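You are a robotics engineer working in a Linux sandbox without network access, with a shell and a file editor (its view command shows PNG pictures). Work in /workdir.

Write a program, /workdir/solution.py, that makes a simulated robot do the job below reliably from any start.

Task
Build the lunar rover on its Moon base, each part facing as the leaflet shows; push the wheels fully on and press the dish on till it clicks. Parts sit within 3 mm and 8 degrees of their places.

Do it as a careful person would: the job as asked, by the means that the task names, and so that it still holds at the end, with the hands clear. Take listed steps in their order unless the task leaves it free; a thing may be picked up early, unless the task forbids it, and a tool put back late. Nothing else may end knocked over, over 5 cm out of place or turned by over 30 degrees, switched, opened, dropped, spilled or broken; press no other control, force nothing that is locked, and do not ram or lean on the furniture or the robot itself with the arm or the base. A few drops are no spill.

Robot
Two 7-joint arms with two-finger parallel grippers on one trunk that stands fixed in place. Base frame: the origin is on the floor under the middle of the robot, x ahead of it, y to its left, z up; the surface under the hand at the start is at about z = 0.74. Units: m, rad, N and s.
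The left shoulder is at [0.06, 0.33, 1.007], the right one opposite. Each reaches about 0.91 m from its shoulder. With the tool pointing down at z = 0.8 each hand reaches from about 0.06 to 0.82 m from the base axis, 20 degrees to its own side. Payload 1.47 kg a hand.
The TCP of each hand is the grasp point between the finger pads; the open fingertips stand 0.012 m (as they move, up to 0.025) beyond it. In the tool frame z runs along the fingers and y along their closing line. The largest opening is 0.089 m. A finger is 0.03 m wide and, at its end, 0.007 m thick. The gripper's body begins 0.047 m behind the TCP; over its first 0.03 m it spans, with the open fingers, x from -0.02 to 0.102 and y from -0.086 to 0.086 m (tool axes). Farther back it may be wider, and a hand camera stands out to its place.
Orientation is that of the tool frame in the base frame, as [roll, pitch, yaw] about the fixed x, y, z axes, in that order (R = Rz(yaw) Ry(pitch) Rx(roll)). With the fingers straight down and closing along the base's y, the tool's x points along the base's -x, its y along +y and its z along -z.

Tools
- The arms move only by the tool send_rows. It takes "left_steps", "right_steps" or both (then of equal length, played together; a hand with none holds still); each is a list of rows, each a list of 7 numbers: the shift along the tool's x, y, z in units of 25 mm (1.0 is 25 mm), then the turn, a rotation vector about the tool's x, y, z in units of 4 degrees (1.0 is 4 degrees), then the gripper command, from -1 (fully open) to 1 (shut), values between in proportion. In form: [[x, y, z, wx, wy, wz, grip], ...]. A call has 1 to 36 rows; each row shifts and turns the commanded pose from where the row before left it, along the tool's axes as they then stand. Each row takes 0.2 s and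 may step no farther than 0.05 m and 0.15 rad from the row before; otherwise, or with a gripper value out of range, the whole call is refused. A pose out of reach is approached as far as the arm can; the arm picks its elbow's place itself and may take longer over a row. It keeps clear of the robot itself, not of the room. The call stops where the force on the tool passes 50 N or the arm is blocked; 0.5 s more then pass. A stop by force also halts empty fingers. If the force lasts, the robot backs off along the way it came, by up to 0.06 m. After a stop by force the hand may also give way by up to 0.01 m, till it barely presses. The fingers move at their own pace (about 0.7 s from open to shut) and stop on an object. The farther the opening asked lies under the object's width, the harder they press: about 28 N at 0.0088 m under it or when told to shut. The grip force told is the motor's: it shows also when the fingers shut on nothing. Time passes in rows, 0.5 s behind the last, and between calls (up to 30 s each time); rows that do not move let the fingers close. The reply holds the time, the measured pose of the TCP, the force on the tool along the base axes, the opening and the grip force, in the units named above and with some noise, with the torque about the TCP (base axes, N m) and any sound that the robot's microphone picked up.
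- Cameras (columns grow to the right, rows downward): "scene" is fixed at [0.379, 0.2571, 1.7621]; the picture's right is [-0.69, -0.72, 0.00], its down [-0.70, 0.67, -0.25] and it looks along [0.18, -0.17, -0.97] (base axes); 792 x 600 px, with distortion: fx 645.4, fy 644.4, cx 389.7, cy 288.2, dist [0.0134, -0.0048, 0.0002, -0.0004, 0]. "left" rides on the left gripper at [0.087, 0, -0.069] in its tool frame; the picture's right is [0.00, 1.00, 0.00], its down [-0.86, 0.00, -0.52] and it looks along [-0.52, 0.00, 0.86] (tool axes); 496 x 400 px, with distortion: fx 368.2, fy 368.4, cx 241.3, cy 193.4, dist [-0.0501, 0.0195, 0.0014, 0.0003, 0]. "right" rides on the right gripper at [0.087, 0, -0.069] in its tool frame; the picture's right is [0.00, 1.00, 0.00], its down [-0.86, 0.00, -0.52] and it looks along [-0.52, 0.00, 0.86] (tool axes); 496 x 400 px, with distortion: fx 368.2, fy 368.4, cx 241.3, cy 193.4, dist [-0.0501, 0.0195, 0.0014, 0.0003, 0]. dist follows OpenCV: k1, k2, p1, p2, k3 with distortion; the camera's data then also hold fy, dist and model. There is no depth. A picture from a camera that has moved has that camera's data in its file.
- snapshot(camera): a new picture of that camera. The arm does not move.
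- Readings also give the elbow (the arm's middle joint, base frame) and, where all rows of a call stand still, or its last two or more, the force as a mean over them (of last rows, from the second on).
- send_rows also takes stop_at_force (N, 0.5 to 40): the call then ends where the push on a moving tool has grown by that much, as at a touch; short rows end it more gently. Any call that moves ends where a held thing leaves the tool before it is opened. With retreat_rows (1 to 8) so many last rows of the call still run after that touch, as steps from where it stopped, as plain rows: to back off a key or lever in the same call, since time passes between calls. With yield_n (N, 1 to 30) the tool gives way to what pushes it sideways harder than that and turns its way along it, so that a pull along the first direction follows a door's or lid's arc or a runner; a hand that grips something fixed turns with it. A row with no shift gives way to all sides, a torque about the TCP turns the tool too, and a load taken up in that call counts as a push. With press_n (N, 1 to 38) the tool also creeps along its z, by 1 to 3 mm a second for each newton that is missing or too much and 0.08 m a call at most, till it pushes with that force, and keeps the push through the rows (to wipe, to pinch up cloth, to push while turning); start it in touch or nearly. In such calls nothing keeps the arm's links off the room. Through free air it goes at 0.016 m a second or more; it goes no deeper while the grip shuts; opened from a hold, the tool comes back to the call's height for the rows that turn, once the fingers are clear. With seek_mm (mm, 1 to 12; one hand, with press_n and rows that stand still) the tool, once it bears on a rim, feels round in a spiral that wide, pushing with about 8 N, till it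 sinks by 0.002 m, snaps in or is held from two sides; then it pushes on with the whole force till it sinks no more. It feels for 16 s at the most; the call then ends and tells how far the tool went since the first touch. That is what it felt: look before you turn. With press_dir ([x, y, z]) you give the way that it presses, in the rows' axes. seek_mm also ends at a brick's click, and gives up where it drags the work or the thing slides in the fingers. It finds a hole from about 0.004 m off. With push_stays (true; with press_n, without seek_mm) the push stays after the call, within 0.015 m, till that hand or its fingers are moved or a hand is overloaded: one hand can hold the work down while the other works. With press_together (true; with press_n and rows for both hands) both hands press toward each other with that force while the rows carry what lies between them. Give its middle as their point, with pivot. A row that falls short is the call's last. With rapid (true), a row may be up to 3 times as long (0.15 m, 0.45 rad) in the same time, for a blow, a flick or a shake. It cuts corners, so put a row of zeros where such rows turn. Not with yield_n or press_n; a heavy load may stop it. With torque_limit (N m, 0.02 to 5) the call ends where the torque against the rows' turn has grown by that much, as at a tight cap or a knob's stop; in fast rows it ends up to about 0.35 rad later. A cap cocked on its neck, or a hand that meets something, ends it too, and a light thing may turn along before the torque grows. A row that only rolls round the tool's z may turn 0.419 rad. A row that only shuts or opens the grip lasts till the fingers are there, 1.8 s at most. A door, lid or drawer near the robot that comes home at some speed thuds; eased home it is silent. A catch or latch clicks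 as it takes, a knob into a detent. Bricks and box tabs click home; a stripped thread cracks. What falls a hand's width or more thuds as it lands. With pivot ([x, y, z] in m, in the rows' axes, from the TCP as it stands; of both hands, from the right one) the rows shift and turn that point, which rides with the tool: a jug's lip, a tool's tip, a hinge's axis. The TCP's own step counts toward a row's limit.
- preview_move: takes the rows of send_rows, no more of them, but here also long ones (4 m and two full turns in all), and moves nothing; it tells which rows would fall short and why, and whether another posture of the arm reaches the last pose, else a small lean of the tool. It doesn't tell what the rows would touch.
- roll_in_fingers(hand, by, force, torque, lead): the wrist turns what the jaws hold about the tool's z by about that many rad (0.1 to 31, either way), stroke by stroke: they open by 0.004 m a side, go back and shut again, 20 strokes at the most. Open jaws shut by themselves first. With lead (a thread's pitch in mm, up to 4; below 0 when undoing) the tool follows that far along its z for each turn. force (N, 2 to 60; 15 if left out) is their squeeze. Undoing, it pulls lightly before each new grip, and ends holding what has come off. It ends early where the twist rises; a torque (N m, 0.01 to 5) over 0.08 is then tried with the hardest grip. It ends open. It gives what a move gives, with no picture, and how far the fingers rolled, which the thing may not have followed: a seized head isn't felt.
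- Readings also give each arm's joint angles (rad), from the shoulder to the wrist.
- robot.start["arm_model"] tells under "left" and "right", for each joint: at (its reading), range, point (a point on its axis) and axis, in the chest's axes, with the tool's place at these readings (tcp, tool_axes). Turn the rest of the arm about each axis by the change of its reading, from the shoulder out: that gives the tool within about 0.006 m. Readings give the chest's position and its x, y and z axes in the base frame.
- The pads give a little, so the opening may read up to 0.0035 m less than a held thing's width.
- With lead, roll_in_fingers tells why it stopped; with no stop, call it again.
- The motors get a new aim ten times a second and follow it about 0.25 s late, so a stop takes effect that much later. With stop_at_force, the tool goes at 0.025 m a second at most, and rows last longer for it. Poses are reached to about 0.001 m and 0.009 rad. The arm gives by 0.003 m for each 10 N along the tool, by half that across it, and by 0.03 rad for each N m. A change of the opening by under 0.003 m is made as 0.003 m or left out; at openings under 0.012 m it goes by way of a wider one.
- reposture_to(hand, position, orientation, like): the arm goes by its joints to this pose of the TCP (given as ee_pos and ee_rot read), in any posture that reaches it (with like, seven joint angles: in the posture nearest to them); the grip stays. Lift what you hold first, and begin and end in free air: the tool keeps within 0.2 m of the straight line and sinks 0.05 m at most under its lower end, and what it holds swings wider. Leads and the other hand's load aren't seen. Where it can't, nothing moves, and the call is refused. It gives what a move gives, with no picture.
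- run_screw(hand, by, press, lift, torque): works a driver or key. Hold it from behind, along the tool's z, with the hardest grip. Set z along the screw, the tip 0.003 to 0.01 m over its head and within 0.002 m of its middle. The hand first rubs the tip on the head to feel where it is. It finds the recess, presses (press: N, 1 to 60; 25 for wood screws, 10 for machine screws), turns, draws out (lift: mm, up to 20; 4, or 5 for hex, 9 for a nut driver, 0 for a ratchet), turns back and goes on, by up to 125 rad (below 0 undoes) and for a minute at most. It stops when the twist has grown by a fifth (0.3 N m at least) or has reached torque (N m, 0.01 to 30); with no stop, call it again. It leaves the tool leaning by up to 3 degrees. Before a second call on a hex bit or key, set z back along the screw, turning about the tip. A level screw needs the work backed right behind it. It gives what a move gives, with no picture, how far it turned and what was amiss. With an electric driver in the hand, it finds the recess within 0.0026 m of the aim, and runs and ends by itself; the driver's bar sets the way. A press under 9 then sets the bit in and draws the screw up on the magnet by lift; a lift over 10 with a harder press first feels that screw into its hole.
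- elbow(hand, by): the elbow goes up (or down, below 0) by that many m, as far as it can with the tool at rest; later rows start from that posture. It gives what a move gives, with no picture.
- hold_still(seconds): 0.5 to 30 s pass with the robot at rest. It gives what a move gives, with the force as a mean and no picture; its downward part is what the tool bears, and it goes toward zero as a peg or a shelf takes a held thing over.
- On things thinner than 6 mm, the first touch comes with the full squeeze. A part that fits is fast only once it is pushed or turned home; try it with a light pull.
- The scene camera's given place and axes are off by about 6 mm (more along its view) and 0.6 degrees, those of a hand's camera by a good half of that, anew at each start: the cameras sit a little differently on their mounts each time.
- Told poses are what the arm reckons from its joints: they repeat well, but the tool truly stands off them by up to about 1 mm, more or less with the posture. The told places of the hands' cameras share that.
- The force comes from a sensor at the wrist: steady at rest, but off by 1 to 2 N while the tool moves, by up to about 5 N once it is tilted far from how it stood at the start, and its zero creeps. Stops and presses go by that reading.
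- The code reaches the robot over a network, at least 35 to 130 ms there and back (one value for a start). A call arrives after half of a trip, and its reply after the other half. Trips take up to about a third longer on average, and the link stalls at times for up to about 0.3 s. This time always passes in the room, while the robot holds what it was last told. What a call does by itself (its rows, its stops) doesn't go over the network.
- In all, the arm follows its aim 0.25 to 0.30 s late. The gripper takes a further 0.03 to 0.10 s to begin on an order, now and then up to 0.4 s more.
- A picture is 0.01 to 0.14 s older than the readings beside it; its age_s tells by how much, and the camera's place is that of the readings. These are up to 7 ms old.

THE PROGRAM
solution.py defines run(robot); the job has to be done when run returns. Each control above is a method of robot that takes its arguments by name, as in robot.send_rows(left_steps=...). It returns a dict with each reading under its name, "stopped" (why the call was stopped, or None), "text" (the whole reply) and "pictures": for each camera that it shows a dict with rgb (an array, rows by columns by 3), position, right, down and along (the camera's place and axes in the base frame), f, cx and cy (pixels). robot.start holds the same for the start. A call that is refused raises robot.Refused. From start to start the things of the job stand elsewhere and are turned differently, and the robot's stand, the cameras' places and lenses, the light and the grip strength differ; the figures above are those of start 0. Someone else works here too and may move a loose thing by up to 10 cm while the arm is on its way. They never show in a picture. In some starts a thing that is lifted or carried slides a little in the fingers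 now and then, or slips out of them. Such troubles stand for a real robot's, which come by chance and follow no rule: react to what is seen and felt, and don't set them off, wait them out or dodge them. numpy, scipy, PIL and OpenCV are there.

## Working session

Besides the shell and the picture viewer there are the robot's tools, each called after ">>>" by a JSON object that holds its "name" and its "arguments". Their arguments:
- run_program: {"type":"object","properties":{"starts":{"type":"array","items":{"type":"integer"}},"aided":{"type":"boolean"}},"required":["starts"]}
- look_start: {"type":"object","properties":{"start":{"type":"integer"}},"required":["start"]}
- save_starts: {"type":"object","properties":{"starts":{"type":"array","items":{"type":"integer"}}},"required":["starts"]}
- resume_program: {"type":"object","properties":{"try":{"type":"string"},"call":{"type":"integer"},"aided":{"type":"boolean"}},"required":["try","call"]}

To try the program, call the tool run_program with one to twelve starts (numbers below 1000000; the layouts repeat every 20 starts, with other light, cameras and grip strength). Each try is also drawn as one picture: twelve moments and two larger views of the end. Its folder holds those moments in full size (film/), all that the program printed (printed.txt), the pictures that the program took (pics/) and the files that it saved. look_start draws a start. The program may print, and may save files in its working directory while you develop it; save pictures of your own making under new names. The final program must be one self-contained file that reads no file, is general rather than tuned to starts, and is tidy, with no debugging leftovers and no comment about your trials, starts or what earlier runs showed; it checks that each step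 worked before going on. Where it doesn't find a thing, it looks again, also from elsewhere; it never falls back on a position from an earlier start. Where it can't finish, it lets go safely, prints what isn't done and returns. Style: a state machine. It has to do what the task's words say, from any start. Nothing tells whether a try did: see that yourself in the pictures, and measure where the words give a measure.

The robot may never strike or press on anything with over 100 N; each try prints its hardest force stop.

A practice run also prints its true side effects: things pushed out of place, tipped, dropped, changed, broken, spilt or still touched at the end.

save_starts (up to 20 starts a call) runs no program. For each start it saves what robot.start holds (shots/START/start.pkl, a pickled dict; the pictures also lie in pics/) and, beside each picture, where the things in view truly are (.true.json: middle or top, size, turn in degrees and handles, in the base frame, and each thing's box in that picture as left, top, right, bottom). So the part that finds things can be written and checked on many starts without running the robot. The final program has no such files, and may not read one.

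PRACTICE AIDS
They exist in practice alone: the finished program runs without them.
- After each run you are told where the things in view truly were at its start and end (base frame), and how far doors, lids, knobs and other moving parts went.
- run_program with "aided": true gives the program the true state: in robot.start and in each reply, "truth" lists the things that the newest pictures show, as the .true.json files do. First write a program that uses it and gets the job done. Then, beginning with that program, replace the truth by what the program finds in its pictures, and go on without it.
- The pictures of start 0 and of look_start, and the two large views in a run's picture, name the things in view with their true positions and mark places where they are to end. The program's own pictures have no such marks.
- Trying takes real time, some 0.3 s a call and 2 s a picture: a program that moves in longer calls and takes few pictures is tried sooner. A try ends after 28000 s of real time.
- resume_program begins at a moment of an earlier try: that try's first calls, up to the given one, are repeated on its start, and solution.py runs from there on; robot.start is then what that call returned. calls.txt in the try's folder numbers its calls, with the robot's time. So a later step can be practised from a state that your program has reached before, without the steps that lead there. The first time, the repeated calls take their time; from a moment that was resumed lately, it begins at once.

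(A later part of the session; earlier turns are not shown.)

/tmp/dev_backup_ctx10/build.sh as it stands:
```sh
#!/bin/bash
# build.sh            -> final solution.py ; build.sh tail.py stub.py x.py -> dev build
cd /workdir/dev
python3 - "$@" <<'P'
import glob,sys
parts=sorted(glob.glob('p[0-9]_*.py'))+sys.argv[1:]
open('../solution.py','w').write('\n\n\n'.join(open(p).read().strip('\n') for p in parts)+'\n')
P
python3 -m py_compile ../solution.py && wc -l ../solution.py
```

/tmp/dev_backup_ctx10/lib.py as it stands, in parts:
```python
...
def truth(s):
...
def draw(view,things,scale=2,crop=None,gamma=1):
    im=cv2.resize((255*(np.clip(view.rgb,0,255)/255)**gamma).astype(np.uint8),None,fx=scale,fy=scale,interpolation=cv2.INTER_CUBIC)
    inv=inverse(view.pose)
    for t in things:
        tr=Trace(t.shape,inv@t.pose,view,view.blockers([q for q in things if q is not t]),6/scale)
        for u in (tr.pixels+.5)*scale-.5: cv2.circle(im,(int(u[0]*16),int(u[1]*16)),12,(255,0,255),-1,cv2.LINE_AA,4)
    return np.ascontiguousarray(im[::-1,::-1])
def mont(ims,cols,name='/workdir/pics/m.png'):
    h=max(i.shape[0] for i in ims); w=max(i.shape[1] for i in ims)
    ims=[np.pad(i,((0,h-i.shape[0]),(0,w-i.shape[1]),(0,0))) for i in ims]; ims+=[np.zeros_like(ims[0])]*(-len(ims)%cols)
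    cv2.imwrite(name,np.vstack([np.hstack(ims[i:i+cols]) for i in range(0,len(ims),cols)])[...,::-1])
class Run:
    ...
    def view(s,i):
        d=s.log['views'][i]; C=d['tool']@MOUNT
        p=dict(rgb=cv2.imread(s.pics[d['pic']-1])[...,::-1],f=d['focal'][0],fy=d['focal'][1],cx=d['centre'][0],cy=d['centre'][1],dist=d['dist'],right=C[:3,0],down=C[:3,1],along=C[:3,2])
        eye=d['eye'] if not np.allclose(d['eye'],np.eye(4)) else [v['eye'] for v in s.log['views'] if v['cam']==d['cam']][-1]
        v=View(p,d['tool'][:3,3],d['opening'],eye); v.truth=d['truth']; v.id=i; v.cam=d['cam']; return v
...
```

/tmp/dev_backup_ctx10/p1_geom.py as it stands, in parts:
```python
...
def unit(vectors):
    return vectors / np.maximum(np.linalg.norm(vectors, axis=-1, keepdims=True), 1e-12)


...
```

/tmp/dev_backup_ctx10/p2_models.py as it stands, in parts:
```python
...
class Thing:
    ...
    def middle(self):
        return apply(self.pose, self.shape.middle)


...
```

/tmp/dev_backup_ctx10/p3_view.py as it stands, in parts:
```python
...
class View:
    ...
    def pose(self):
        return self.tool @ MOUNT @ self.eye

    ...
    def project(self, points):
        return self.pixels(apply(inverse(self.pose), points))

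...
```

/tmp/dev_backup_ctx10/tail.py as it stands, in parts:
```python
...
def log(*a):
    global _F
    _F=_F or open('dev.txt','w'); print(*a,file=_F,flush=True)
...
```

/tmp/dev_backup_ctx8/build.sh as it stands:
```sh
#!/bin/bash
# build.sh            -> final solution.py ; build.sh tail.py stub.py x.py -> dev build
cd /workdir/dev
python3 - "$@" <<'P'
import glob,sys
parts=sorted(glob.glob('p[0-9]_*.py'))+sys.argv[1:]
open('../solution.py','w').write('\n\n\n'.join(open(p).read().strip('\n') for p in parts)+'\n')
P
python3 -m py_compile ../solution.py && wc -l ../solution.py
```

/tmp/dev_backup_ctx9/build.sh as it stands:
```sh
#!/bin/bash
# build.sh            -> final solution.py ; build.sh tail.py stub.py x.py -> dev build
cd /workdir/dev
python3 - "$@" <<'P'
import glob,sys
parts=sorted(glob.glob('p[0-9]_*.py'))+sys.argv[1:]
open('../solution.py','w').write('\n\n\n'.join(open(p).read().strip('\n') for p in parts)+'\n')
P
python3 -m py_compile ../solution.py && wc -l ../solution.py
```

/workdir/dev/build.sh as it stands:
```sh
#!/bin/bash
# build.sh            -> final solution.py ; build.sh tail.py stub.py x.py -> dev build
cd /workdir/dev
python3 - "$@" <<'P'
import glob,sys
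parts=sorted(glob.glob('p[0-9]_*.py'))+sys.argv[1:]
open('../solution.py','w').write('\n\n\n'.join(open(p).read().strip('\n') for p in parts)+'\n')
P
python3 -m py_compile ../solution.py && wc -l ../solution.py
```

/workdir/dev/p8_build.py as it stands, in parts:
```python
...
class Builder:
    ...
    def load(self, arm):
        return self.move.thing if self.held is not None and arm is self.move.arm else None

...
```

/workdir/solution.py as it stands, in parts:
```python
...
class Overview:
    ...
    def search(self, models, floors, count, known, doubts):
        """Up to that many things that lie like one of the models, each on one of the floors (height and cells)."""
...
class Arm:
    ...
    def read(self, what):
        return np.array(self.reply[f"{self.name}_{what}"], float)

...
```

>>> {"name": "run_program", "arguments": {"starts": [402,406,408,409,410,419]}}

```text
start 402: the program ran to its end; ended at 1193 s after 864 calls; force stops 0; side effects: none; picture: runs/035_start402/film.png
truly, at the start (base frame, m): moon base middle [0.503, 0.07, 0.756], turned 13.0 degrees; rover chassis middle [0.512, 0.377, 0.77], turned -88.0 degrees; rover wheel middle [0.445, -0.14, 0.77], turned -106.0 degrees; orange fender middle [0.535, -0.143, 0.758], turned -90.0 degrees; rover wheel middle [0.445, -0.19, 0.77], turned -106.0 degrees; orange fender middle [0.535, -0.216, 0.758], turned -90.0 degrees; rover wheel middle [0.445, -0.24, 0.77], turned -106.0 degrees; orange fender middle [0.63, -0.143, 0.758], turned -90.0 degrees; rover wheel middle [0.445, -0.29, 0.77], turned -106.0 degrees; orange fender middle [0.63, -0.216, 0.758], turned -90.0 degrees; blue rover seat middle [0.504, 0.265, 0.767], turned -88.0 degrees; blue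 rover seat middle [0.569, 0.268, 0.767], turned -88.0 degrees; black console middle [0.444, 0.265, 0.764], turned -88.0 degrees; gold camera middle [0.633, 0.27, 0.763], turned -88.0 degrees; antenna mast middle [0.64, -0.293, 0.777], turned -90.0 degrees; gold dish antenna middle [0.545, -0.291, 0.761], turned -90.0 degrees
truly, at the end (base frame, m): moon base middle [0.503, 0.07, 0.756], turned 13.0 degrees; rover chassis middle [0.505, 0.063, 0.782], turned 13.0 degrees; rover wheel middle [0.434, 0.124, 0.786], turned 75.0 degrees; orange fender middle [0.533, 0.146, 0.804], turned 13.0 degrees; rover wheel middle [0.463, -0.009, 0.786], turned 65.0 degrees; orange fender middle [0.563, 0.014, 0.804], turned 13.0 degrees; rover wheel middle [0.541, 0.148, 0.786], turned 101.0 degrees; orange fender middle [0.473, -0.006, 0.804], turned -167.0 degrees; rover wheel middle [0.571, 0.016, 0.786], turned 91.0 degrees; orange fender middle [0.443, 0.126, 0.804], turned -167.0 degrees; blue rover seat middle [0.518, 0.096, 0.813], turned 13.0 degrees; blue rover seat middle [0.477, 0.087, 0.813], turned 13.0 degrees; black console middle [0.507, 0.05, 0.81], turned 13.0 degrees; gold camera middle [0.55, -0.028, 0.809], turned 13.0 degrees; antenna mast middle [0.502, -0.036, 0.823], turned 14.0 degrees; gold dish antenna middle [0.502, -0.036, 0.865], turned -75.0 degrees
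chassis: the way was cut short
The rover is built.
real 1708 s, calls 864, pics 101

start 406: the program ran to its end; ended at 976 s after 728 calls; force stops 0; side effects: none; picture: runs/035_start406/film.png
truly, at the start (base frame, m): moon base middle [0.482, -0.015, 0.756], turned 105.0 degrees; rover chassis middle [0.475, 0.283, 0.77], turned -91.0 degrees; rover wheel middle [0.394, -0.257, 0.77], turned -97.0 degrees; orange fender middle [0.484, -0.256, 0.758], turned -88.0 degrees; rover wheel middle [0.396, -0.307, 0.77], turned -97.0 degrees; orange fender middle [0.487, -0.329, 0.758], turned -88.0 degrees; rover wheel middle [0.398, -0.357, 0.77], turned -97.0 degrees; orange fender middle [0.579, -0.253, 0.758], turned -88.0 degrees; rover wheel middle [0.4, -0.407, 0.77], turned -97.0 degrees; orange fender middle [0.569, -0.327, 0.759], turned -38.0 degrees; blue rover seat middle [0.46, 0.171, 0.767], turned -91.0 degrees; blue rover seat middle [0.525, 0.17, 0.767], turned -91.0 degrees; black console middle [0.4, 0.176, 0.764], turned -91.0 degrees; gold camera middle [0.589, 0.168, 0.763], turned -91.0 degrees; antenna mast middle [0.595, -0.402, 0.777], turned -88.0 degrees; gold dish antenna middle [0.5, -0.404, 0.761], turned -88.0 degrees
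truly, at the end (base frame, m): moon base middle [0.482, -0.016, 0.756], turned 105.0 degrees; rover chassis middle [0.49, -0.014, 0.782], turned 105.0 degrees; rover wheel middle [0.562, -0.051, 0.786], turned 159.0 degrees; orange fender middle [0.405, 0.012, 0.804], turned 105.0 degrees; rover wheel middle [0.431, -0.086, 0.786], turned 172.0 degrees; orange fender middle [0.536, 0.047, 0.804], turned 105.0 degrees; rover wheel middle [0.534, 0.055, 0.786], turned 167.0 degrees; orange fender middle [0.429, -0.078, 0.804], turned -75.0 degrees; rover wheel middle [0.403, 0.02, 0.786], turned 172.0 degrees; orange fender middle [0.56, -0.043, 0.804], turned -75.0 degrees; blue rover seat middle [0.467, -0.041, 0.813], turned 104.0 degrees; blue rover seat middle [0.456, -0.001, 0.813], turned 105.0 degrees; black console middle [0.502, -0.011, 0.81], turned 105.0 degrees; gold camera middle [0.579, 0.034, 0.809], turned 105.0 degrees; antenna mast middle [0.588, -0.013, 0.823], turned 121.0 degrees; gold dish antenna middle [0.588, -0.013, 0.865], turned -139.0 degrees
The rover is built.
real 1515 s, calls 728, pics 88

start 408: the program ran to its end; ended at 1147 s after 875 calls; force stops 0; side effects: none; picture: runs/035_start408/film.png
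truly, at the start (base frame, m): moon base middle [0.553, 0.075, 0.756], turned 113.0 degrees; rover chassis middle [0.573, 0.396, 0.77], turned -109.0 degrees; rover wheel middle [0.495, -0.14, 0.77], turned -112.0 degrees; orange fender middle [0.585, -0.143, 0.758], turned -90.0 degrees; rover wheel middle [0.495, -0.19, 0.77], turned -112.0 degrees; orange fender middle [0.585, -0.216, 0.758], turned -90.0 degrees; rover wheel middle [0.495, -0.24, 0.77], turned -112.0 degrees; orange fender middle [0.68, -0.143, 0.758], turned -90.0 degrees; rover wheel middle [0.495, -0.29, 0.77], turned -112.0 degrees; orange fender middle [0.68, -0.216, 0.758], turned -90.0 degrees; blue rover seat middle [0.55, 0.265, 0.767], turned -95.0 degrees; blue rover seat middle [0.615, 0.259, 0.767], turned -95.0 degrees; black console middle [0.491, 0.273, 0.764], turned -95.0 degrees; gold camera middle [0.679, 0.253, 0.763], turned -95.0 degrees; antenna mast middle [0.69, -0.293, 0.777], turned -90.0 degrees; gold dish antenna middle [0.621, -0.286, 0.761], turned -153.0 degrees
truly, at the end (base frame, m): moon base middle [0.553, 0.075, 0.756], turned 113.0 degrees; rover chassis middle [0.56, 0.077, 0.782], turned 113.0 degrees; rover wheel middle [0.511, -0.002, 0.786], turned -169.0 degrees; orange fender middle [0.598, 0.143, 0.804], turned 113.0 degrees; rover wheel middle [0.595, 0.151, 0.786], turned -178.0 degrees; orange fender middle [0.473, 0.091, 0.804], turned 113.0 degrees; rover wheel middle [0.469, 0.099, 0.786], turned -169.0 degrees; orange fender middle [0.633, 0.058, 0.804], turned -67.0 degrees; rover wheel middle [0.637, 0.05, 0.786], turned -178.0 degrees; orange fender middle [0.508, 0.005, 0.804], turned -67.0 degrees; blue rover seat middle [0.525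, 0.085, 0.813], turned 112.0 degrees; blue rover seat middle [0.541, 0.047, 0.813], turned 112.0 degrees; black console middle [0.572, 0.082, 0.81], turned 112.0 degrees; gold camera middle [0.642, 0.138, 0.809], turned 112.0 degrees; antenna mast middle [0.658, 0.092, 0.823], turned 166.0 degrees; gold dish antenna middle [0.658, 0.092, 0.865], turned -95.0 degrees
dish: the grip failed
The rover is built.
real 1667 s, calls 875, pics 101

start 409: the program ran to its end; ended at 1344 s after 1001 calls; force stops 0; side effects: none; picture: runs/035_start409/film.png
truly, at the start (base frame, m): moon base middle [0.637, 0.01, 0.756], turned -152.0 degrees; rover chassis middle [0.597, 0.342, 0.77], turned 83.0 degrees; rover wheel middle [0.495, -0.19, 0.77], turned -108.0 degrees; orange fender middle [0.585, -0.193, 0.758], turned -90.0 degrees; rover wheel middle [0.495, -0.24, 0.77], turned -108.0 degrees; orange fender middle [0.585, -0.266, 0.758], turned -90.0 degrees; rover wheel middle [0.495, -0.29, 0.77], turned -108.0 degrees; orange fender middle [0.68, -0.193, 0.758], turned -90.0 degrees; rover wheel middle [0.495, -0.34, 0.77], turned -108.0 degrees; orange fender middle [0.68, -0.266, 0.758], turned -90.0 degrees; blue rover seat middle [0.572, 0.221, 0.767], turned -92.0 degrees; blue rover seat middle [0.637, 0.218, 0.767], turned -92.0 degrees; black console middle [0.512, 0.226, 0.764], turned -92.0 degrees; gold camera middle [0.701, 0.216, 0.763], turned -92.0 degrees; antenna mast middle [0.69, -0.343, 0.777], turned -90.0 degrees; gold dish antenna middle [0.596, -0.35, 0.761], turned 136.0 degrees
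truly, at the end (base frame, m): moon base middle [0.637, 0.01, 0.756], turned -152.0 degrees; rover chassis middle [0.633, 0.016, 0.782], turned -153.0 degrees; rover wheel middle [0.717, -0.025, 0.786], turned -63.0 degrees; orange fender middle [0.647, 0.091, 0.804], turned 27.0 degrees; rover wheel middle [0.557, 0.045, 0.786], turned -93.0 degrees; orange fender middle [0.564, 0.049, 0.804], turned -153.0 degrees; rover wheel middle [0.62, -0.076, 0.786], turned -85.0 degrees; orange fender middle [0.627, -0.072, 0.804], turned -153.0 degrees; rover wheel middle [0.654, 0.095, 0.786], turned -90.0 degrees; orange fender middle [0.709, -0.029, 0.804], turned 27.0 degrees; blue rover seat middle [0.629, -0.02, 0.813], turned -153.0 degrees; blue rover seat middle [0.666, 0.0, 0.813], turned -153.0 degrees; black console middle [0.628, 0.027, 0.81], turned -152.0 degrees; gold camera middle [0.566, 0.093, 0.809], turned -152.0 degrees; antenna mast middle [0.611, 0.112, 0.823], turned -128.0 degrees; gold dish antenna middle [0.611, 0.112, 0.865], turned -98.0 degrees
wheel: the way was cut short
The rover is built.
real 1811 s, calls 1001, pics 112

start 410: the program ran to its end; ended at 1051 s after 774 calls; force stops 0; side effects: none; picture: runs/035_start410/film.png
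truly, at the start (base frame, m): moon base middle [0.441, 0.005, 0.756], turned -81.0 degrees; rover chassis middle [0.414, 0.32, 0.77], turned -87.0 degrees; rover wheel middle [0.345, -0.19, 0.77], turned -111.0 degrees; orange fender middle [0.435, -0.193, 0.758], turned -90.0 degrees; rover wheel middle [0.345, -0.24, 0.77], turned -111.0 degrees; orange fender middle [0.435, -0.266, 0.758], turned -90.0 degrees; rover wheel middle [0.345, -0.29, 0.77], turned -111.0 degrees; orange fender middle [0.53, -0.193, 0.758], turned -90.0 degrees; rover wheel middle [0.345, -0.34, 0.77], turned -111.0 degrees; orange fender middle [0.53, -0.266, 0.758], turned -90.0 degrees; blue rover seat middle [0.407, 0.207, 0.767], turned -87.0 degrees; blue rover seat middle [0.472, 0.21, 0.767], turned -87.0 degrees; black console middle [0.347, 0.207, 0.764], turned -87.0 degrees; gold camera middle [0.537, 0.213, 0.763], turned -87.0 degrees; antenna mast middle [0.54, -0.343, 0.777], turned -90.0 degrees; gold dish antenna middle [0.47, -0.329, 0.761], turned -173.0 degrees
truly, at the end (base frame, m): moon base middle [0.441, 0.005, 0.756], turned -82.0 degrees; rover chassis middle [0.434, 0.004, 0.782], turned -82.0 degrees; rover wheel middle [0.366, 0.05, 0.786], turned -18.0 degrees; orange fender middle [0.515, -0.031, 0.804], turned -82.0 degrees; rover wheel middle [0.382, -0.059, 0.786], turned 8.0 degrees; orange fender middle [0.381, -0.05, 0.804], turned -82.0 degrees; rover wheel middle [0.501, 0.069, 0.786], turned 8.0 degrees; orange fender middle [0.367, 0.042, 0.804], turned 98.0 degrees; rover wheel middle [0.516, -0.039, 0.786], turned -172.0 degrees; orange fender middle [0.502, 0.061, 0.804], turned 98.0 degrees; blue rover seat middle [0.46, 0.029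, 0.813], turned -82.0 degrees; blue rover seat middle [0.466, -0.013, 0.813], turned -82.0 degrees; black console middle [0.422, 0.003, 0.81], turned -82.0 degrees; gold camera middle [0.339, -0.034, 0.809], turned -82.0 degrees; antenna mast middle [0.336, 0.015, 0.823], turned -97.0 degrees; gold dish antenna middle [0.336, 0.015, 0.865], turned -83.0 degrees
seat: slid in the fingers
The rover is built.
real 1499 s, calls 774, pics 89

start 419: the program ran to its end; ended at 1066 s after 800 calls; force stops 0; side effects: none; picture: runs/035_start419/film.png
truly, at the start (base frame, m): moon base middle [0.413, 0.061, 0.756], turned -110.0 degrees; rover chassis middle [0.418, 0.36, 0.77], turned -83.0 degrees; rover wheel middle [0.345, -0.14, 0.77], turned -114.0 degrees; orange fender middle [0.435, -0.143, 0.758], turned -90.0 degrees; rover wheel middle [0.345, -0.19, 0.77], turned -114.0 degrees; orange fender middle [0.435, -0.216, 0.758], turned -90.0 degrees; rover wheel middle [0.345, -0.24, 0.77], turned -114.0 degrees; orange fender middle [0.53, -0.143, 0.758], turned -90.0 degrees; rover wheel middle [0.345, -0.29, 0.77], turned -114.0 degrees; orange fender middle [0.53, -0.216, 0.758], turned -90.0 degrees; blue rover seat middle [0.418, 0.248, 0.767], turned -83.0 degrees; blue rover seat middle [0.483, 0.255, 0.767], turned -83.0 degrees; black console middle [0.358, 0.243, 0.764], turned -83.0 degrees; gold camera middle [0.547, 0.263, 0.763], turned -83.0 degrees; antenna mast middle [0.54, -0.293, 0.777], turned -90.0 degrees; gold dish antenna middle [0.461, -0.311, 0.761], turned 88.0 degrees
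truly, at the end (base frame, m): moon base middle [0.413, 0.061, 0.756], turned -110.0 degrees; rover chassis middle [0.406, 0.063, 0.782], turned -110.0 degrees; rover wheel middle [0.368, 0.135, 0.786], turned -47.0 degrees; orange fender middle [0.461, -0.006, 0.804], turned -110.0 degrees; rover wheel middle [0.496, 0.089, 0.786], turned -40.0 degrees; orange fender middle [0.334, 0.04, 0.804], turned -110.0 degrees; rover wheel middle [0.458, -0.014, 0.786], turned -20.0 degrees; orange fender middle [0.365, 0.127, 0.804], turned 70.0 degrees; rover wheel middle [0.33, 0.032, 0.786], turned 160.0 degrees; orange fender middle [0.493, 0.081, 0.804], turned 70.0 degrees; blue rover seat middle [0.441, 0.073, 0.813], turned -110.0 degrees; blue rover seat middle [0.426, 0.033, 0.813], turned -110.0 degrees; black console middle [0.394, 0.068, 0.81], turned -109.0 degrees; gold camera middle [0.305, 0.075, 0.809], turned -110.0 degrees; antenna mast middle [0.325, 0.118, 0.823], turned 71.0 degrees; gold dish antenna middle [0.325, 0.118, 0.865], turned 174.0 degrees
The rover is built.
real 1561 s, calls 800, pics 88
```

```bash
cd /workdir; ls pics | head -40; ls runs/035_start419/film; python3 -c "
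from PIL import Image
import glob
for f in sorted(glob.glob('/workdir/pics/*leaf*'))+['/workdir/runs/035_start419/film.png']: print(f,Image.open(f).size)"; sed -n '/APPROACH dish/,/SURVEY/p' runs/035_start408/dev.txt | cut -c1-140 | head -12
```

```text
m.png
m0.png
m1.png
m2.png
m3.png
m4.png
ma.png
00_0s.png
01_35s.png
02_85s.png
03_126s.png
04_178s.png
05_247s.png
06_376s.png
07_517s.png
08_674s.png
09_789s.png
10_923s.png
11_1066s.png
/workdir/runs/035_start419/film.png (1280, 1000)
#651 t848 r1197 APPROACH dish right [ 620. -286.  744.] cost 10.1 w12 lean 20/20 roll 332/31
   v80 closer dish score 0.43 moved [-0.1 -0.  -0.1] [-0.   0.  -2.4]
#660 t861 r1209 GRASP dish 
   v81 grasp sup 0.05 moved [ 0.1 -0.2 -0. ] [-0.   0.  -0.2]
!! SETBACK the grip failed
#669 t875 r1221 SURVEY dish 
#751 t975 r1321 APPROACH dish right [ 670. -268.  742.] cost 10.0 w12 lean 19/20 roll 66/31
   v93 closer dish score 0.56 moved [-0.   0.3  0.1] [0.  0.1 1. ]
#757 t988 r1332 GRASP dish 
   v94 grasp sup 0.63 moved [0.  0.2 0.2] [-0.1 -0.1  0. ]
#764 t995 r1339 CARRY dish 
#770 t1003 r1347 ALIGN dish 
```

```bash
cd /workdir && python3 - <<'E'
import glob,json,numpy as np,os
rows=[]
for f in sorted(glob.glob('runs/00[1-5]*/pics/*.json')):
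    if f.endswith('true.json'): continue
    d=json.load(open(f))
    if 'along' in d and d['along'][0]>.55 and d['position'][0]>.5: rows.append((f,np.round(d['position'],2).tolist(),np.round(d['along'],2).tolist()))
for r in rows[:30]: print(r)
E
```

```text
('runs/002_start19/pics/007_left.json', [0.65, 0.08, 1.05], [0.84, 0.21, -0.5])
('runs/002_start19/pics/009_left.json', [0.59, 0.07, 0.92], [0.84, 0.21, -0.5])
('runs/002_start19/pics/011_left.json', [0.62, 0.2, 1.04], [0.84, 0.21, -0.5])
('runs/002_start19/pics/014_left.json', [0.56, 0.19, 0.93], [0.84, 0.21, -0.5])
('runs/002_start19/pics/016_left.json', [0.59, 0.32, 1.05], [0.84, 0.21, -0.5])
('runs/002_start19/pics/018_left.json', [0.53, 0.3, 0.93], [0.84, 0.21, -0.5])
```

```bash
cd /workdir && python3 - <<'E'
import cv2,numpy as np
a=[cv2.resize(cv2.imread('runs/002_start19/pics/%s_left.png'%n)[::-1,::-1],None,fx=1.4,fy=1.4,interpolation=cv2.INTER_CUBIC) for n in ('009','014')]
f=cv2.imread('runs/035_start419/film.png'); print(f.shape)
top=np.hstack(a); low=f[-480:]; low=np.pad(low,((0,0),(0,top.shape[1]-low.shape[1]),(0,0)))
cv2.imwrite('pics/m.png',np.vstack([top,low]))
E
```

```text
(1000, 1280, 3)
```

View /workdir/pics/m.png

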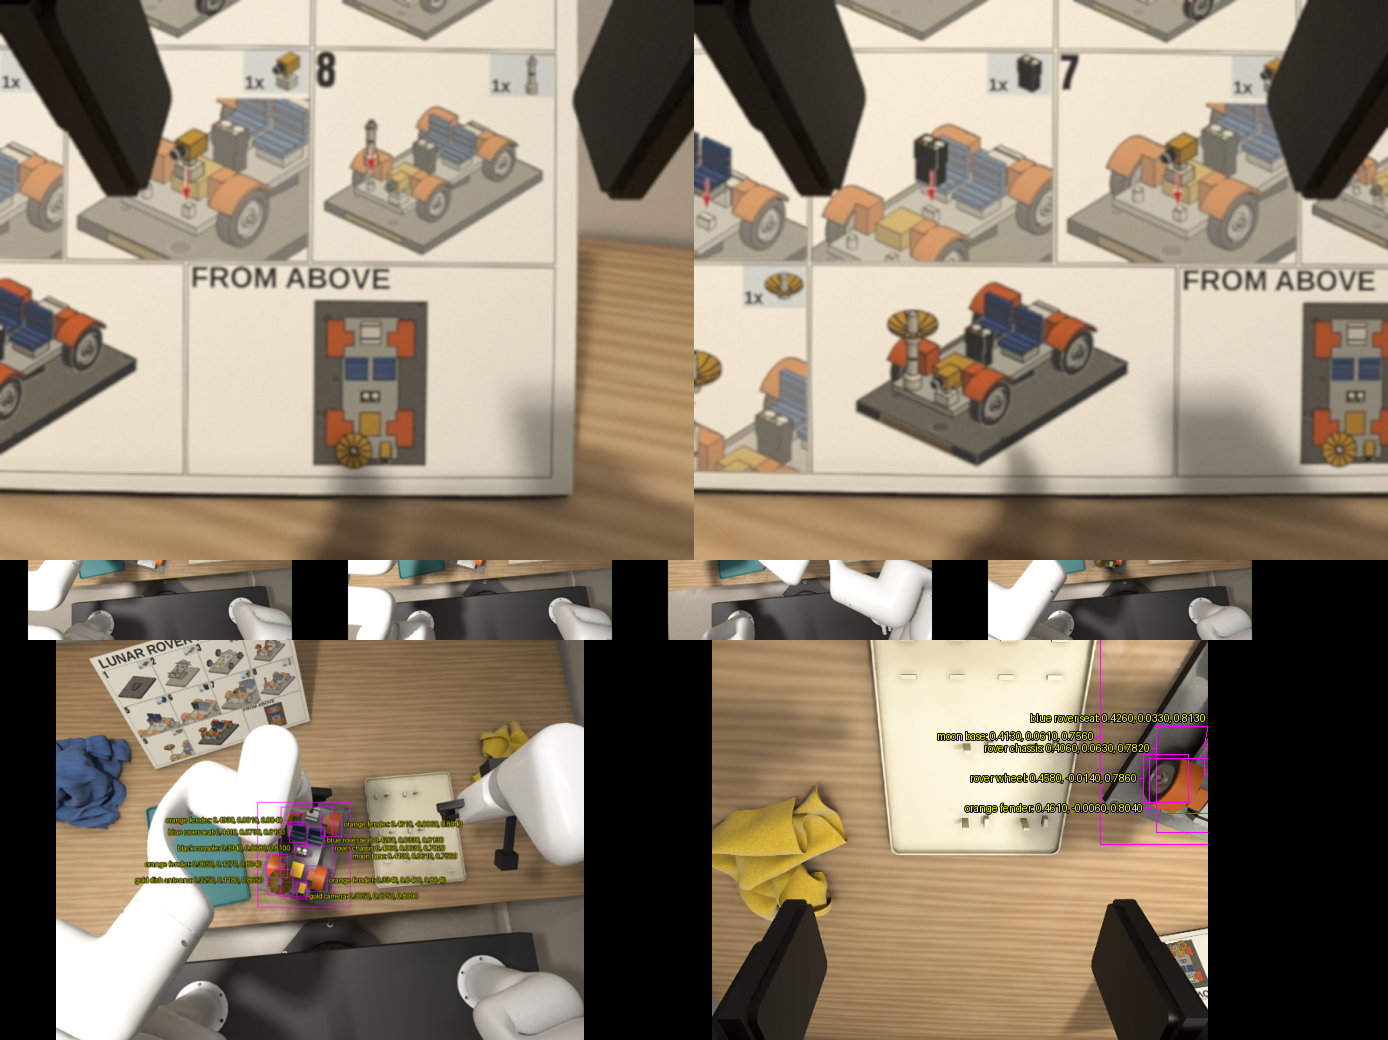

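```bash
cd /workdir/dev && python3 - <<'E'
from lib import *
ims=[]
for n in ('035_start419','035_start410'):
    r=Run(n); k=len(r.log['views'])
    ims+=[draw(r.view(i),[],1.25,gamma=.8) for i in (k-2,k-1)]
mont(ims,2)
E
```

```text
(no output)
```

View /workdir/pics/m.png

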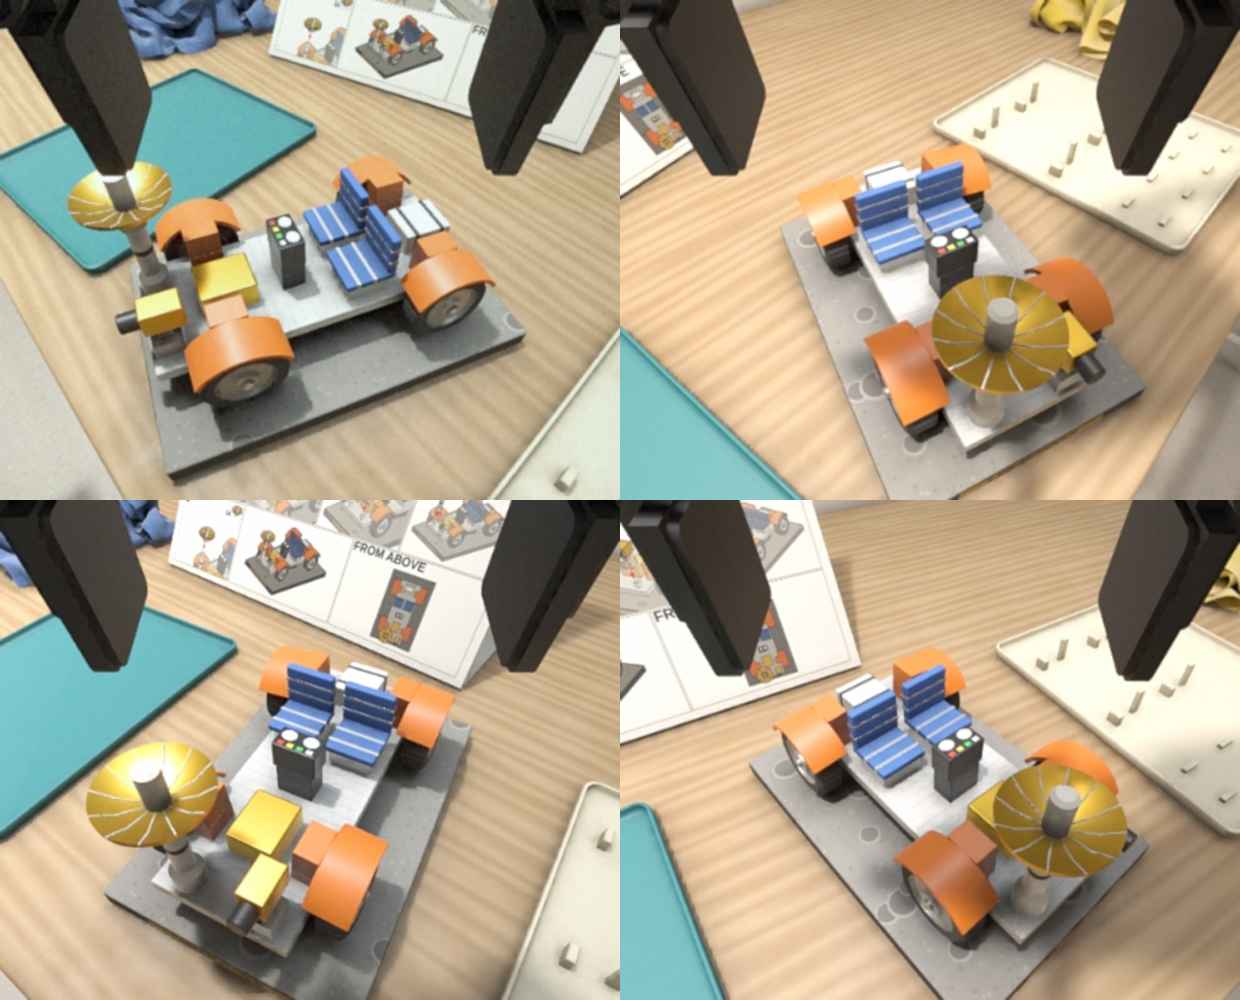

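```bash
cd /workdir/dev && python3 - <<'E'
from lib import *
r=Run('035_start419'); T=[t for t in truth(19) if t.kind=='wheel']; ims={1:[],-1:[]}
for i in range(0,30):
    v=r.view(i)
    for t in T:
        d=unit(v.pose[:3,3]-t.middle); c=d@t.pose[:3,0]; u=v.project(t.middle[None])[0]; dist=np.linalg.norm(v.pose[:3,3]-t.middle)
        if i<13 and abs(c)>.3 and 45<u[0]<450 and 45<u[1]<355:
            h=int(.04*368/dist); x,y=u.astype(int); crop=v.rgb[max(y-h,0):y+h,max(x-h,0):x+h]
            ims[int(np.sign(c))].append((abs(c)/dist,cv2.resize(np.clip(crop,0,255).astype(np.uint8)[::-1,::-1],(220,220),interpolation=cv2.INTER_CUBIC)))
out=[]
for s in (1,-1):
    row=[m for _,m in sorted(ims[s],key=lambda a:-a[0])[:4]]; out+=row+[np.zeros((220,220,3),np.uint8)]*(4-len(row))
mont(out,4)
E
sed -n '/def wheel_shape/,/^def fender/p' p2_models.py
```

```text
def wheel_shape():
    shape = Shape().lathe([(18.4, -5), (18.4, -8.6), (24.5, -8.6), (26.8, -6.6), (26.8, 6.6), (24.5, 8.6),
                           (18.4, 8.6), (18.4, 5)], BLACK, axis=0, sides=36, crease=0)
    shape.lathe([(7, -8.1), (7, 8.1)], GREY, axis=0, sides=16, crease=0.2, outline=0.2)
    for halves in ((17.5, 6), (13.5, 13.5), (6, 17.5)):
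        shape.decal((0, 0, 0), (5.1, *halves), GREY)
    for side in (-1, 1):
        shape.mark(circle(18.4, side * 8.6, 0, 24), side * EX, closed=True)
        shape.mark(circle(3.1, side * 8.1, 0, 12), side * EX, closed=True)
    return shape


def fender_shape():
```

View /workdir/pics/m.png

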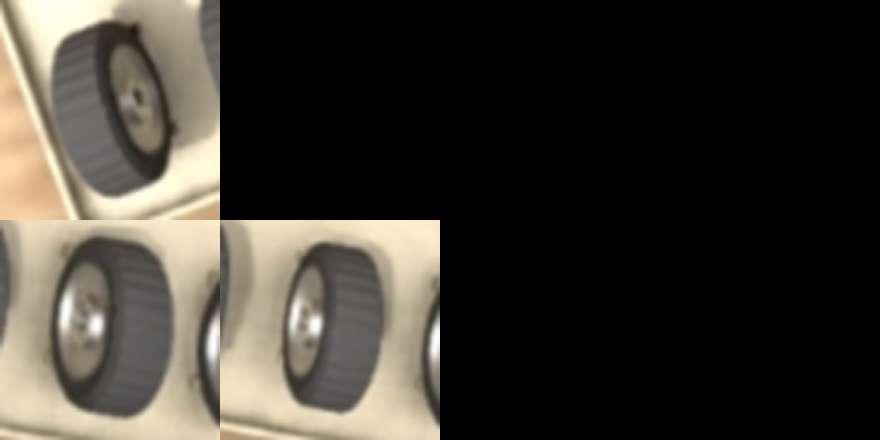

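```bash
cd /workdir/dev && python3 - <<'E'
import pickle,glob,numpy as np
S=[s for d in glob.glob('/workdir/runs/03[2-5]*') for s in pickle.load(open(d+'/log.pkl','rb')).get('sinks',[]) if s[0]>1]
A=np.array([(s[2],s[3],max(s[5],s[6]),min(abs(s[7][5]),abs(s[8][5])),s[4]) for s in S])
for lo,hi in ((0,5),(5,15),(15,25),(25,35),(35,45),(45,65)):
    m=(A[:,2]>=lo)&(A[:,2]<hi); print('lean %2d-%2d n %4d sink max %.0f p99 %.0f | dev max %.0f | least |j6| %.2f'%(lo,hi,m.sum(),A[m,0].max(),np.percentile(A[m,0],99),A[m,1].max(),A[m,3].min()))
for s in sorted(S,key=lambda s:-s[2])[:8]: print('#%d %s sink %.0f dev %.0f low %.3f lean %.0f>%.0f'%s[:7],s[7].round(1),s[8].round(1))
E
./build.sh; awk 'length>120{print FILENAME": "FNR": "length}' p[0-9]_*.py; python3 -m pyflakes ../solution.py 2>&1 | head; python3 - <<'E'
import ast,re,collections
src=open('/workdir/solution.py').read(); tree=ast.parse(src)
names=collections.Counter(re.findall(r'[A-Za-z_]\w*',re.sub(r'""".*?"""|#.*','',src)))
print([n for n,c in names.items() if c==1 and re.search(r'(def %s\(|class %s\b|^%s\b.*=|self\.%s\b.*= |import .*\b%s\b)'%((n,)*5),src,re.M)])
E
```

```text
lean  0- 5 n 1324 sink max 1 p99 0 | dev max 11 | least |j6| 0.64
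lean  5-15 n  577 sink max 1 p99 1 | dev max 35 | least |j6| 0.59
lean 15-25 n  184 sink max 6 p99 3 | dev max 534 | least |j6| 0.58
lean 25-35 n  134 sink max 3 p99 3 | dev max 19 | least |j6| 0.19
lean 35-45 n   13 sink max 13 p99 12 | dev max 14 | least |j6| 0.57
lean 45-65 n   29 sink max 34 p99 31 | dev max 56 | least |j6| 0.48
#790 right sink 34 dev 56 low 0.912 lean 20>57 [ 0.7  0.7 -0.   1.1 -0.2  1.  -2.5] [-0.1  0.8  0.7  1.2  0.6  1.2  1.5]
#769 right sink 24 dev 48 low 0.921 lean 1>57 [ 0.6  0.2  0.   1.8 -0.   1.2 -0.2] [-0.5  0.5  0.7  1.6  0.6  1.5  1.1]
#916 right sink 16 dev 37 low 0.928 lean 10>57 [0.6 0.8 0.  0.9 0.  1.3 2.8] [ 1.5  0.6 -0.7  1.5 -0.7  1.  -1.5]
#790 right sink 13 dev 14 low 0.888 lean 38>12 [-0.   0.3  0.3  1.8  0.4  1.5  0.7] [ 0.1 -0.   0.2  2.2 -0.2  1.1  1.2]
#769 right sink 11 dev 36 low 0.934 lean 10>57 [ 0.5  0.9  0.   0.6 -0.1  1.4 -2.7] [-0.4  0.7  0.8  1.5  0.6  0.8  1.5]
#706 left sink 6 dev 9 low 0.881 lean 10>20 [ 0.8  0.4 -0.1  1.6 -0.1  1.2  2.3] [0.2 0.2 0.3 2.  0.3 0.8 1.8]
#878 right sink 5 dev 12 low 0.939 lean 40>57 [ 0.3  0.7  0.3  1.3  0.2  0.5 -0.6] [-0.1  0.7  0.6  1.4  0.7  0.6  1.7]
#779 right sink 4 dev 8 low 0.896 lean 6>38 [ 0.5 -0.   0.   2.1 -0.1  1.1  2. ] [-0.1  0.6  0.2  1.4  0.3  1.6  0.7]
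2202 ../solution.py
p6_arm.py: 212: 121
p8_build.py: 142: 123
p8_build.py: 480: 121
p8_build.py: 568: 121
python3.13: No module named pyflakes
['inv', '__post_init__', 'on_plane']
```

```bash
cd /workdir/dev && python3 - <<'E'
import pickle,glob,numpy as np
for d in sorted(glob.glob('/workdir/runs/03[2-5]*')):
    for s in pickle.load(open(d+'/log.pkl','rb')).get('sinks',[]):
        if s[3]>30 and s[0]>1: print(d[-12:],'#%d %s sink %.0f dev %.0f low %.3f lean %.0f>%.0f'%s[:7],s[7].round(1),s[8].round(1))
E
grep -n "on_plane" -A7 p3_view.py; grep -ln on_plane *.py
```

```text
034_start407 #769 right sink 11 dev 36 low 0.934 lean 10>57 [ 0.5  0.9  0.   0.6 -0.1  1.4 -2.7] [-0.4  0.7  0.8  1.5  0.6  0.8  1.5]
035_start402 #769 right sink 24 dev 48 low 0.921 lean 1>57 [ 0.6  0.2  0.   1.8 -0.   1.2 -0.2] [-0.5  0.5  0.7  1.6  0.6  1.5  1.1]
035_start408 #790 right sink 34 dev 56 low 0.912 lean 20>57 [ 0.7  0.7 -0.   1.1 -0.2  1.  -2.5] [-0.1  0.8  0.7  1.2  0.6  1.2  1.5]
035_start409 #175 right sink 0 dev 35 low 0.843 lean 10>9 [ 0.6  1.3  0.2  0.4 -0.2  1.3 -2.9] [ 0.5  0.6 -0.   1.6  0.1  0.9 -1.4]
035_start409 #505 left sink 0 dev 534 low 0.900 lean 20>16 [ 3.  -1.2 -1.8  1.1 -1.1  1.3  2.9] [0.3 0.4 0.1 1.5 0.2 1.  1.9]
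035_start409 #916 right sink 16 dev 37 low 0.928 lean 10>57 [0.6 0.8 0.  0.9 0.  1.3 2.8] [ 1.5  0.6 -0.7  1.5 -0.7  1.  -1.5]
42:    def on_plane(self, pixels, height):
43-        """Where the rays of these pixels meet a level plane."""
44-        matrix = np.array([[self.focal[0], 0, self.centre[0]], [0, self.focal[1], self.centre[1]], [0, 0, 1]])
45-        flat = cv2.undistortPoints(np.array(pixels, float).reshape(-1, 1, 2), matrix, self.dist).reshape(-1, 2)
46-        pose = self.pose
47-        rays = np.c_[flat, np.ones(len(flat))] @ pose[:3, :3].T
48-        return pose[:3, 3] + rays * (height - pose[2, 3]) / np.minimum(rays[:, 2:], -0.05)
49-
p3_view.py
```

```bash
cd /workdir/dev && python3 - <<'E'
import pickle,glob,numpy as np
S=pickle.load(open('/workdir/runs/035_start409/log.pkl','rb'))['sinks']
for s in S:
    if 492<s[0]<512 or 168<s[0]<180: print('#%d %s sink %.0f dev %.0f low %.3f lean %.0f>%.0f'%s[:7],s[7].round(1),s[8].round(1))
E
awk '/^#4[89][0-9] |^#5[01][0-9] /||/#(49|50)[0-9]/' ../runs/035_start409/dev.txt | cut -c1-200; sed -n '496,509p' ../runs/035_start409/calls.txt
```

```text
#169 right sink 0 dev 3 low 0.844 lean 9>8 [0.2 0.2 0.2 2.1 0.1 0.8 0.5] [ 0.4  0.4  0.1  1.8  0.1  0.8 -0.6]
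#170 right sink 0 dev 4 low 0.844 lean 8>9 [ 0.4  0.4  0.1  1.8  0.1  0.8 -0.6] [ 0.5  0.7  0.   1.4  0.   0.9 -1.8]
#175 right sink 0 dev 35 low 0.843 lean 10>9 [ 0.6  1.3  0.2  0.4 -0.2  1.3 -2.9] [ 0.5  0.6 -0.   1.6  0.1  0.9 -1.4]
#176 right sink 0 dev 6 low 0.843 lean 9>8 [ 0.5  0.6 -0.   1.6  0.1  0.9 -1.4] [0.3 0.3 0.1 2.  0.1 0.8 0.1]
#177 right sink 0 dev 6 low 0.844 lean 8>10 [0.3 0.3 0.1 2.  0.1 0.8 0.1] [0.1 0.  0.1 2.3 0.2 0.8 1.6]
#505 left sink 0 dev 534 low 0.900 lean 20>16 [ 3.  -1.2 -1.8  1.1 -1.1  1.3  2.9] [0.3 0.4 0.1 1.5 0.2 1.  1.9]
#506 left sink 0 dev 4 low 0.930 lean 16>12 [0.3 0.4 0.1 1.5 0.2 1.  1.9] [0.1 0.2 0.1 1.8 0.2 1.  1.4]
#507 left sink 0 dev 4 low 0.960 lean 12>8 [0.1 0.2 0.1 1.8 0.2 1.  1.4] [ 0.1 -0.1  0.1  2.   0.1  1.2  0.9]
#508 left sink 0 dev 3 low 0.995 lean 8>4 [ 0.1 -0.1  0.1  2.   0.1  1.2  0.9] [-0.  -0.2 -0.1  2.   0.   1.3  0.3]
#509 left sink 0 dev 4 low 1.029 lean 4>0 [-0.  -0.2 -0.1  2.   0.   1.3  0.3] [-0.3 -0.4 -0.   2.1 -0.   1.4 -0.3]
#484 t678 r839 ALIGN fender 
#494 t688 r853 INSERT fender 
   #495 t692 l 14 {'stop_at_force': 2.5} [0.7112, -0.0317, 0.8407] F [-0.5, -0.1, -0.7] o 0.0403  
   #496 t692 l 1  [0.7105, -0.0314, 0.8383] F [-0.1, -0.3, -0.9] o 0.0403  
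   #497 t693 l 1  [0.7109, -0.0314, 0.8376] F [-0.4, -0.2, 0.1] o 0.0403  
   #498 t694 l 1  [0.711, -0.0314, 0.8374] F [0.3, -0.6, 0.8] o 0.0403  
#498 t694 r867 RELEASE fender off [-0.2  0.5  0.8] [0.1 0.  0.2]
#503 t699 r874 CHOOSE fender 
#503 t699 r876 APPROACH fender right [ 584. -180.  744.] cost 5.5 w22 lean 10/13 roll 292/42
#518 t724 r895 GRASP fender 
496 694.0 s send_rows
497 695.0 s send_rows
498 696.8 s send_rows
499 698.0 s send_rows
500 699.1 s hold_still
501 699.1 s snapshot
502 702.6 s send_rows
503 706.6 s reposture_to
504 708.0 s reposture_to
505 710.1 s reposture_to
506 711.5 s reposture_to
507 713.0 s reposture_to
508 714.5 s send_rows
509 715.7 s send_rows
```

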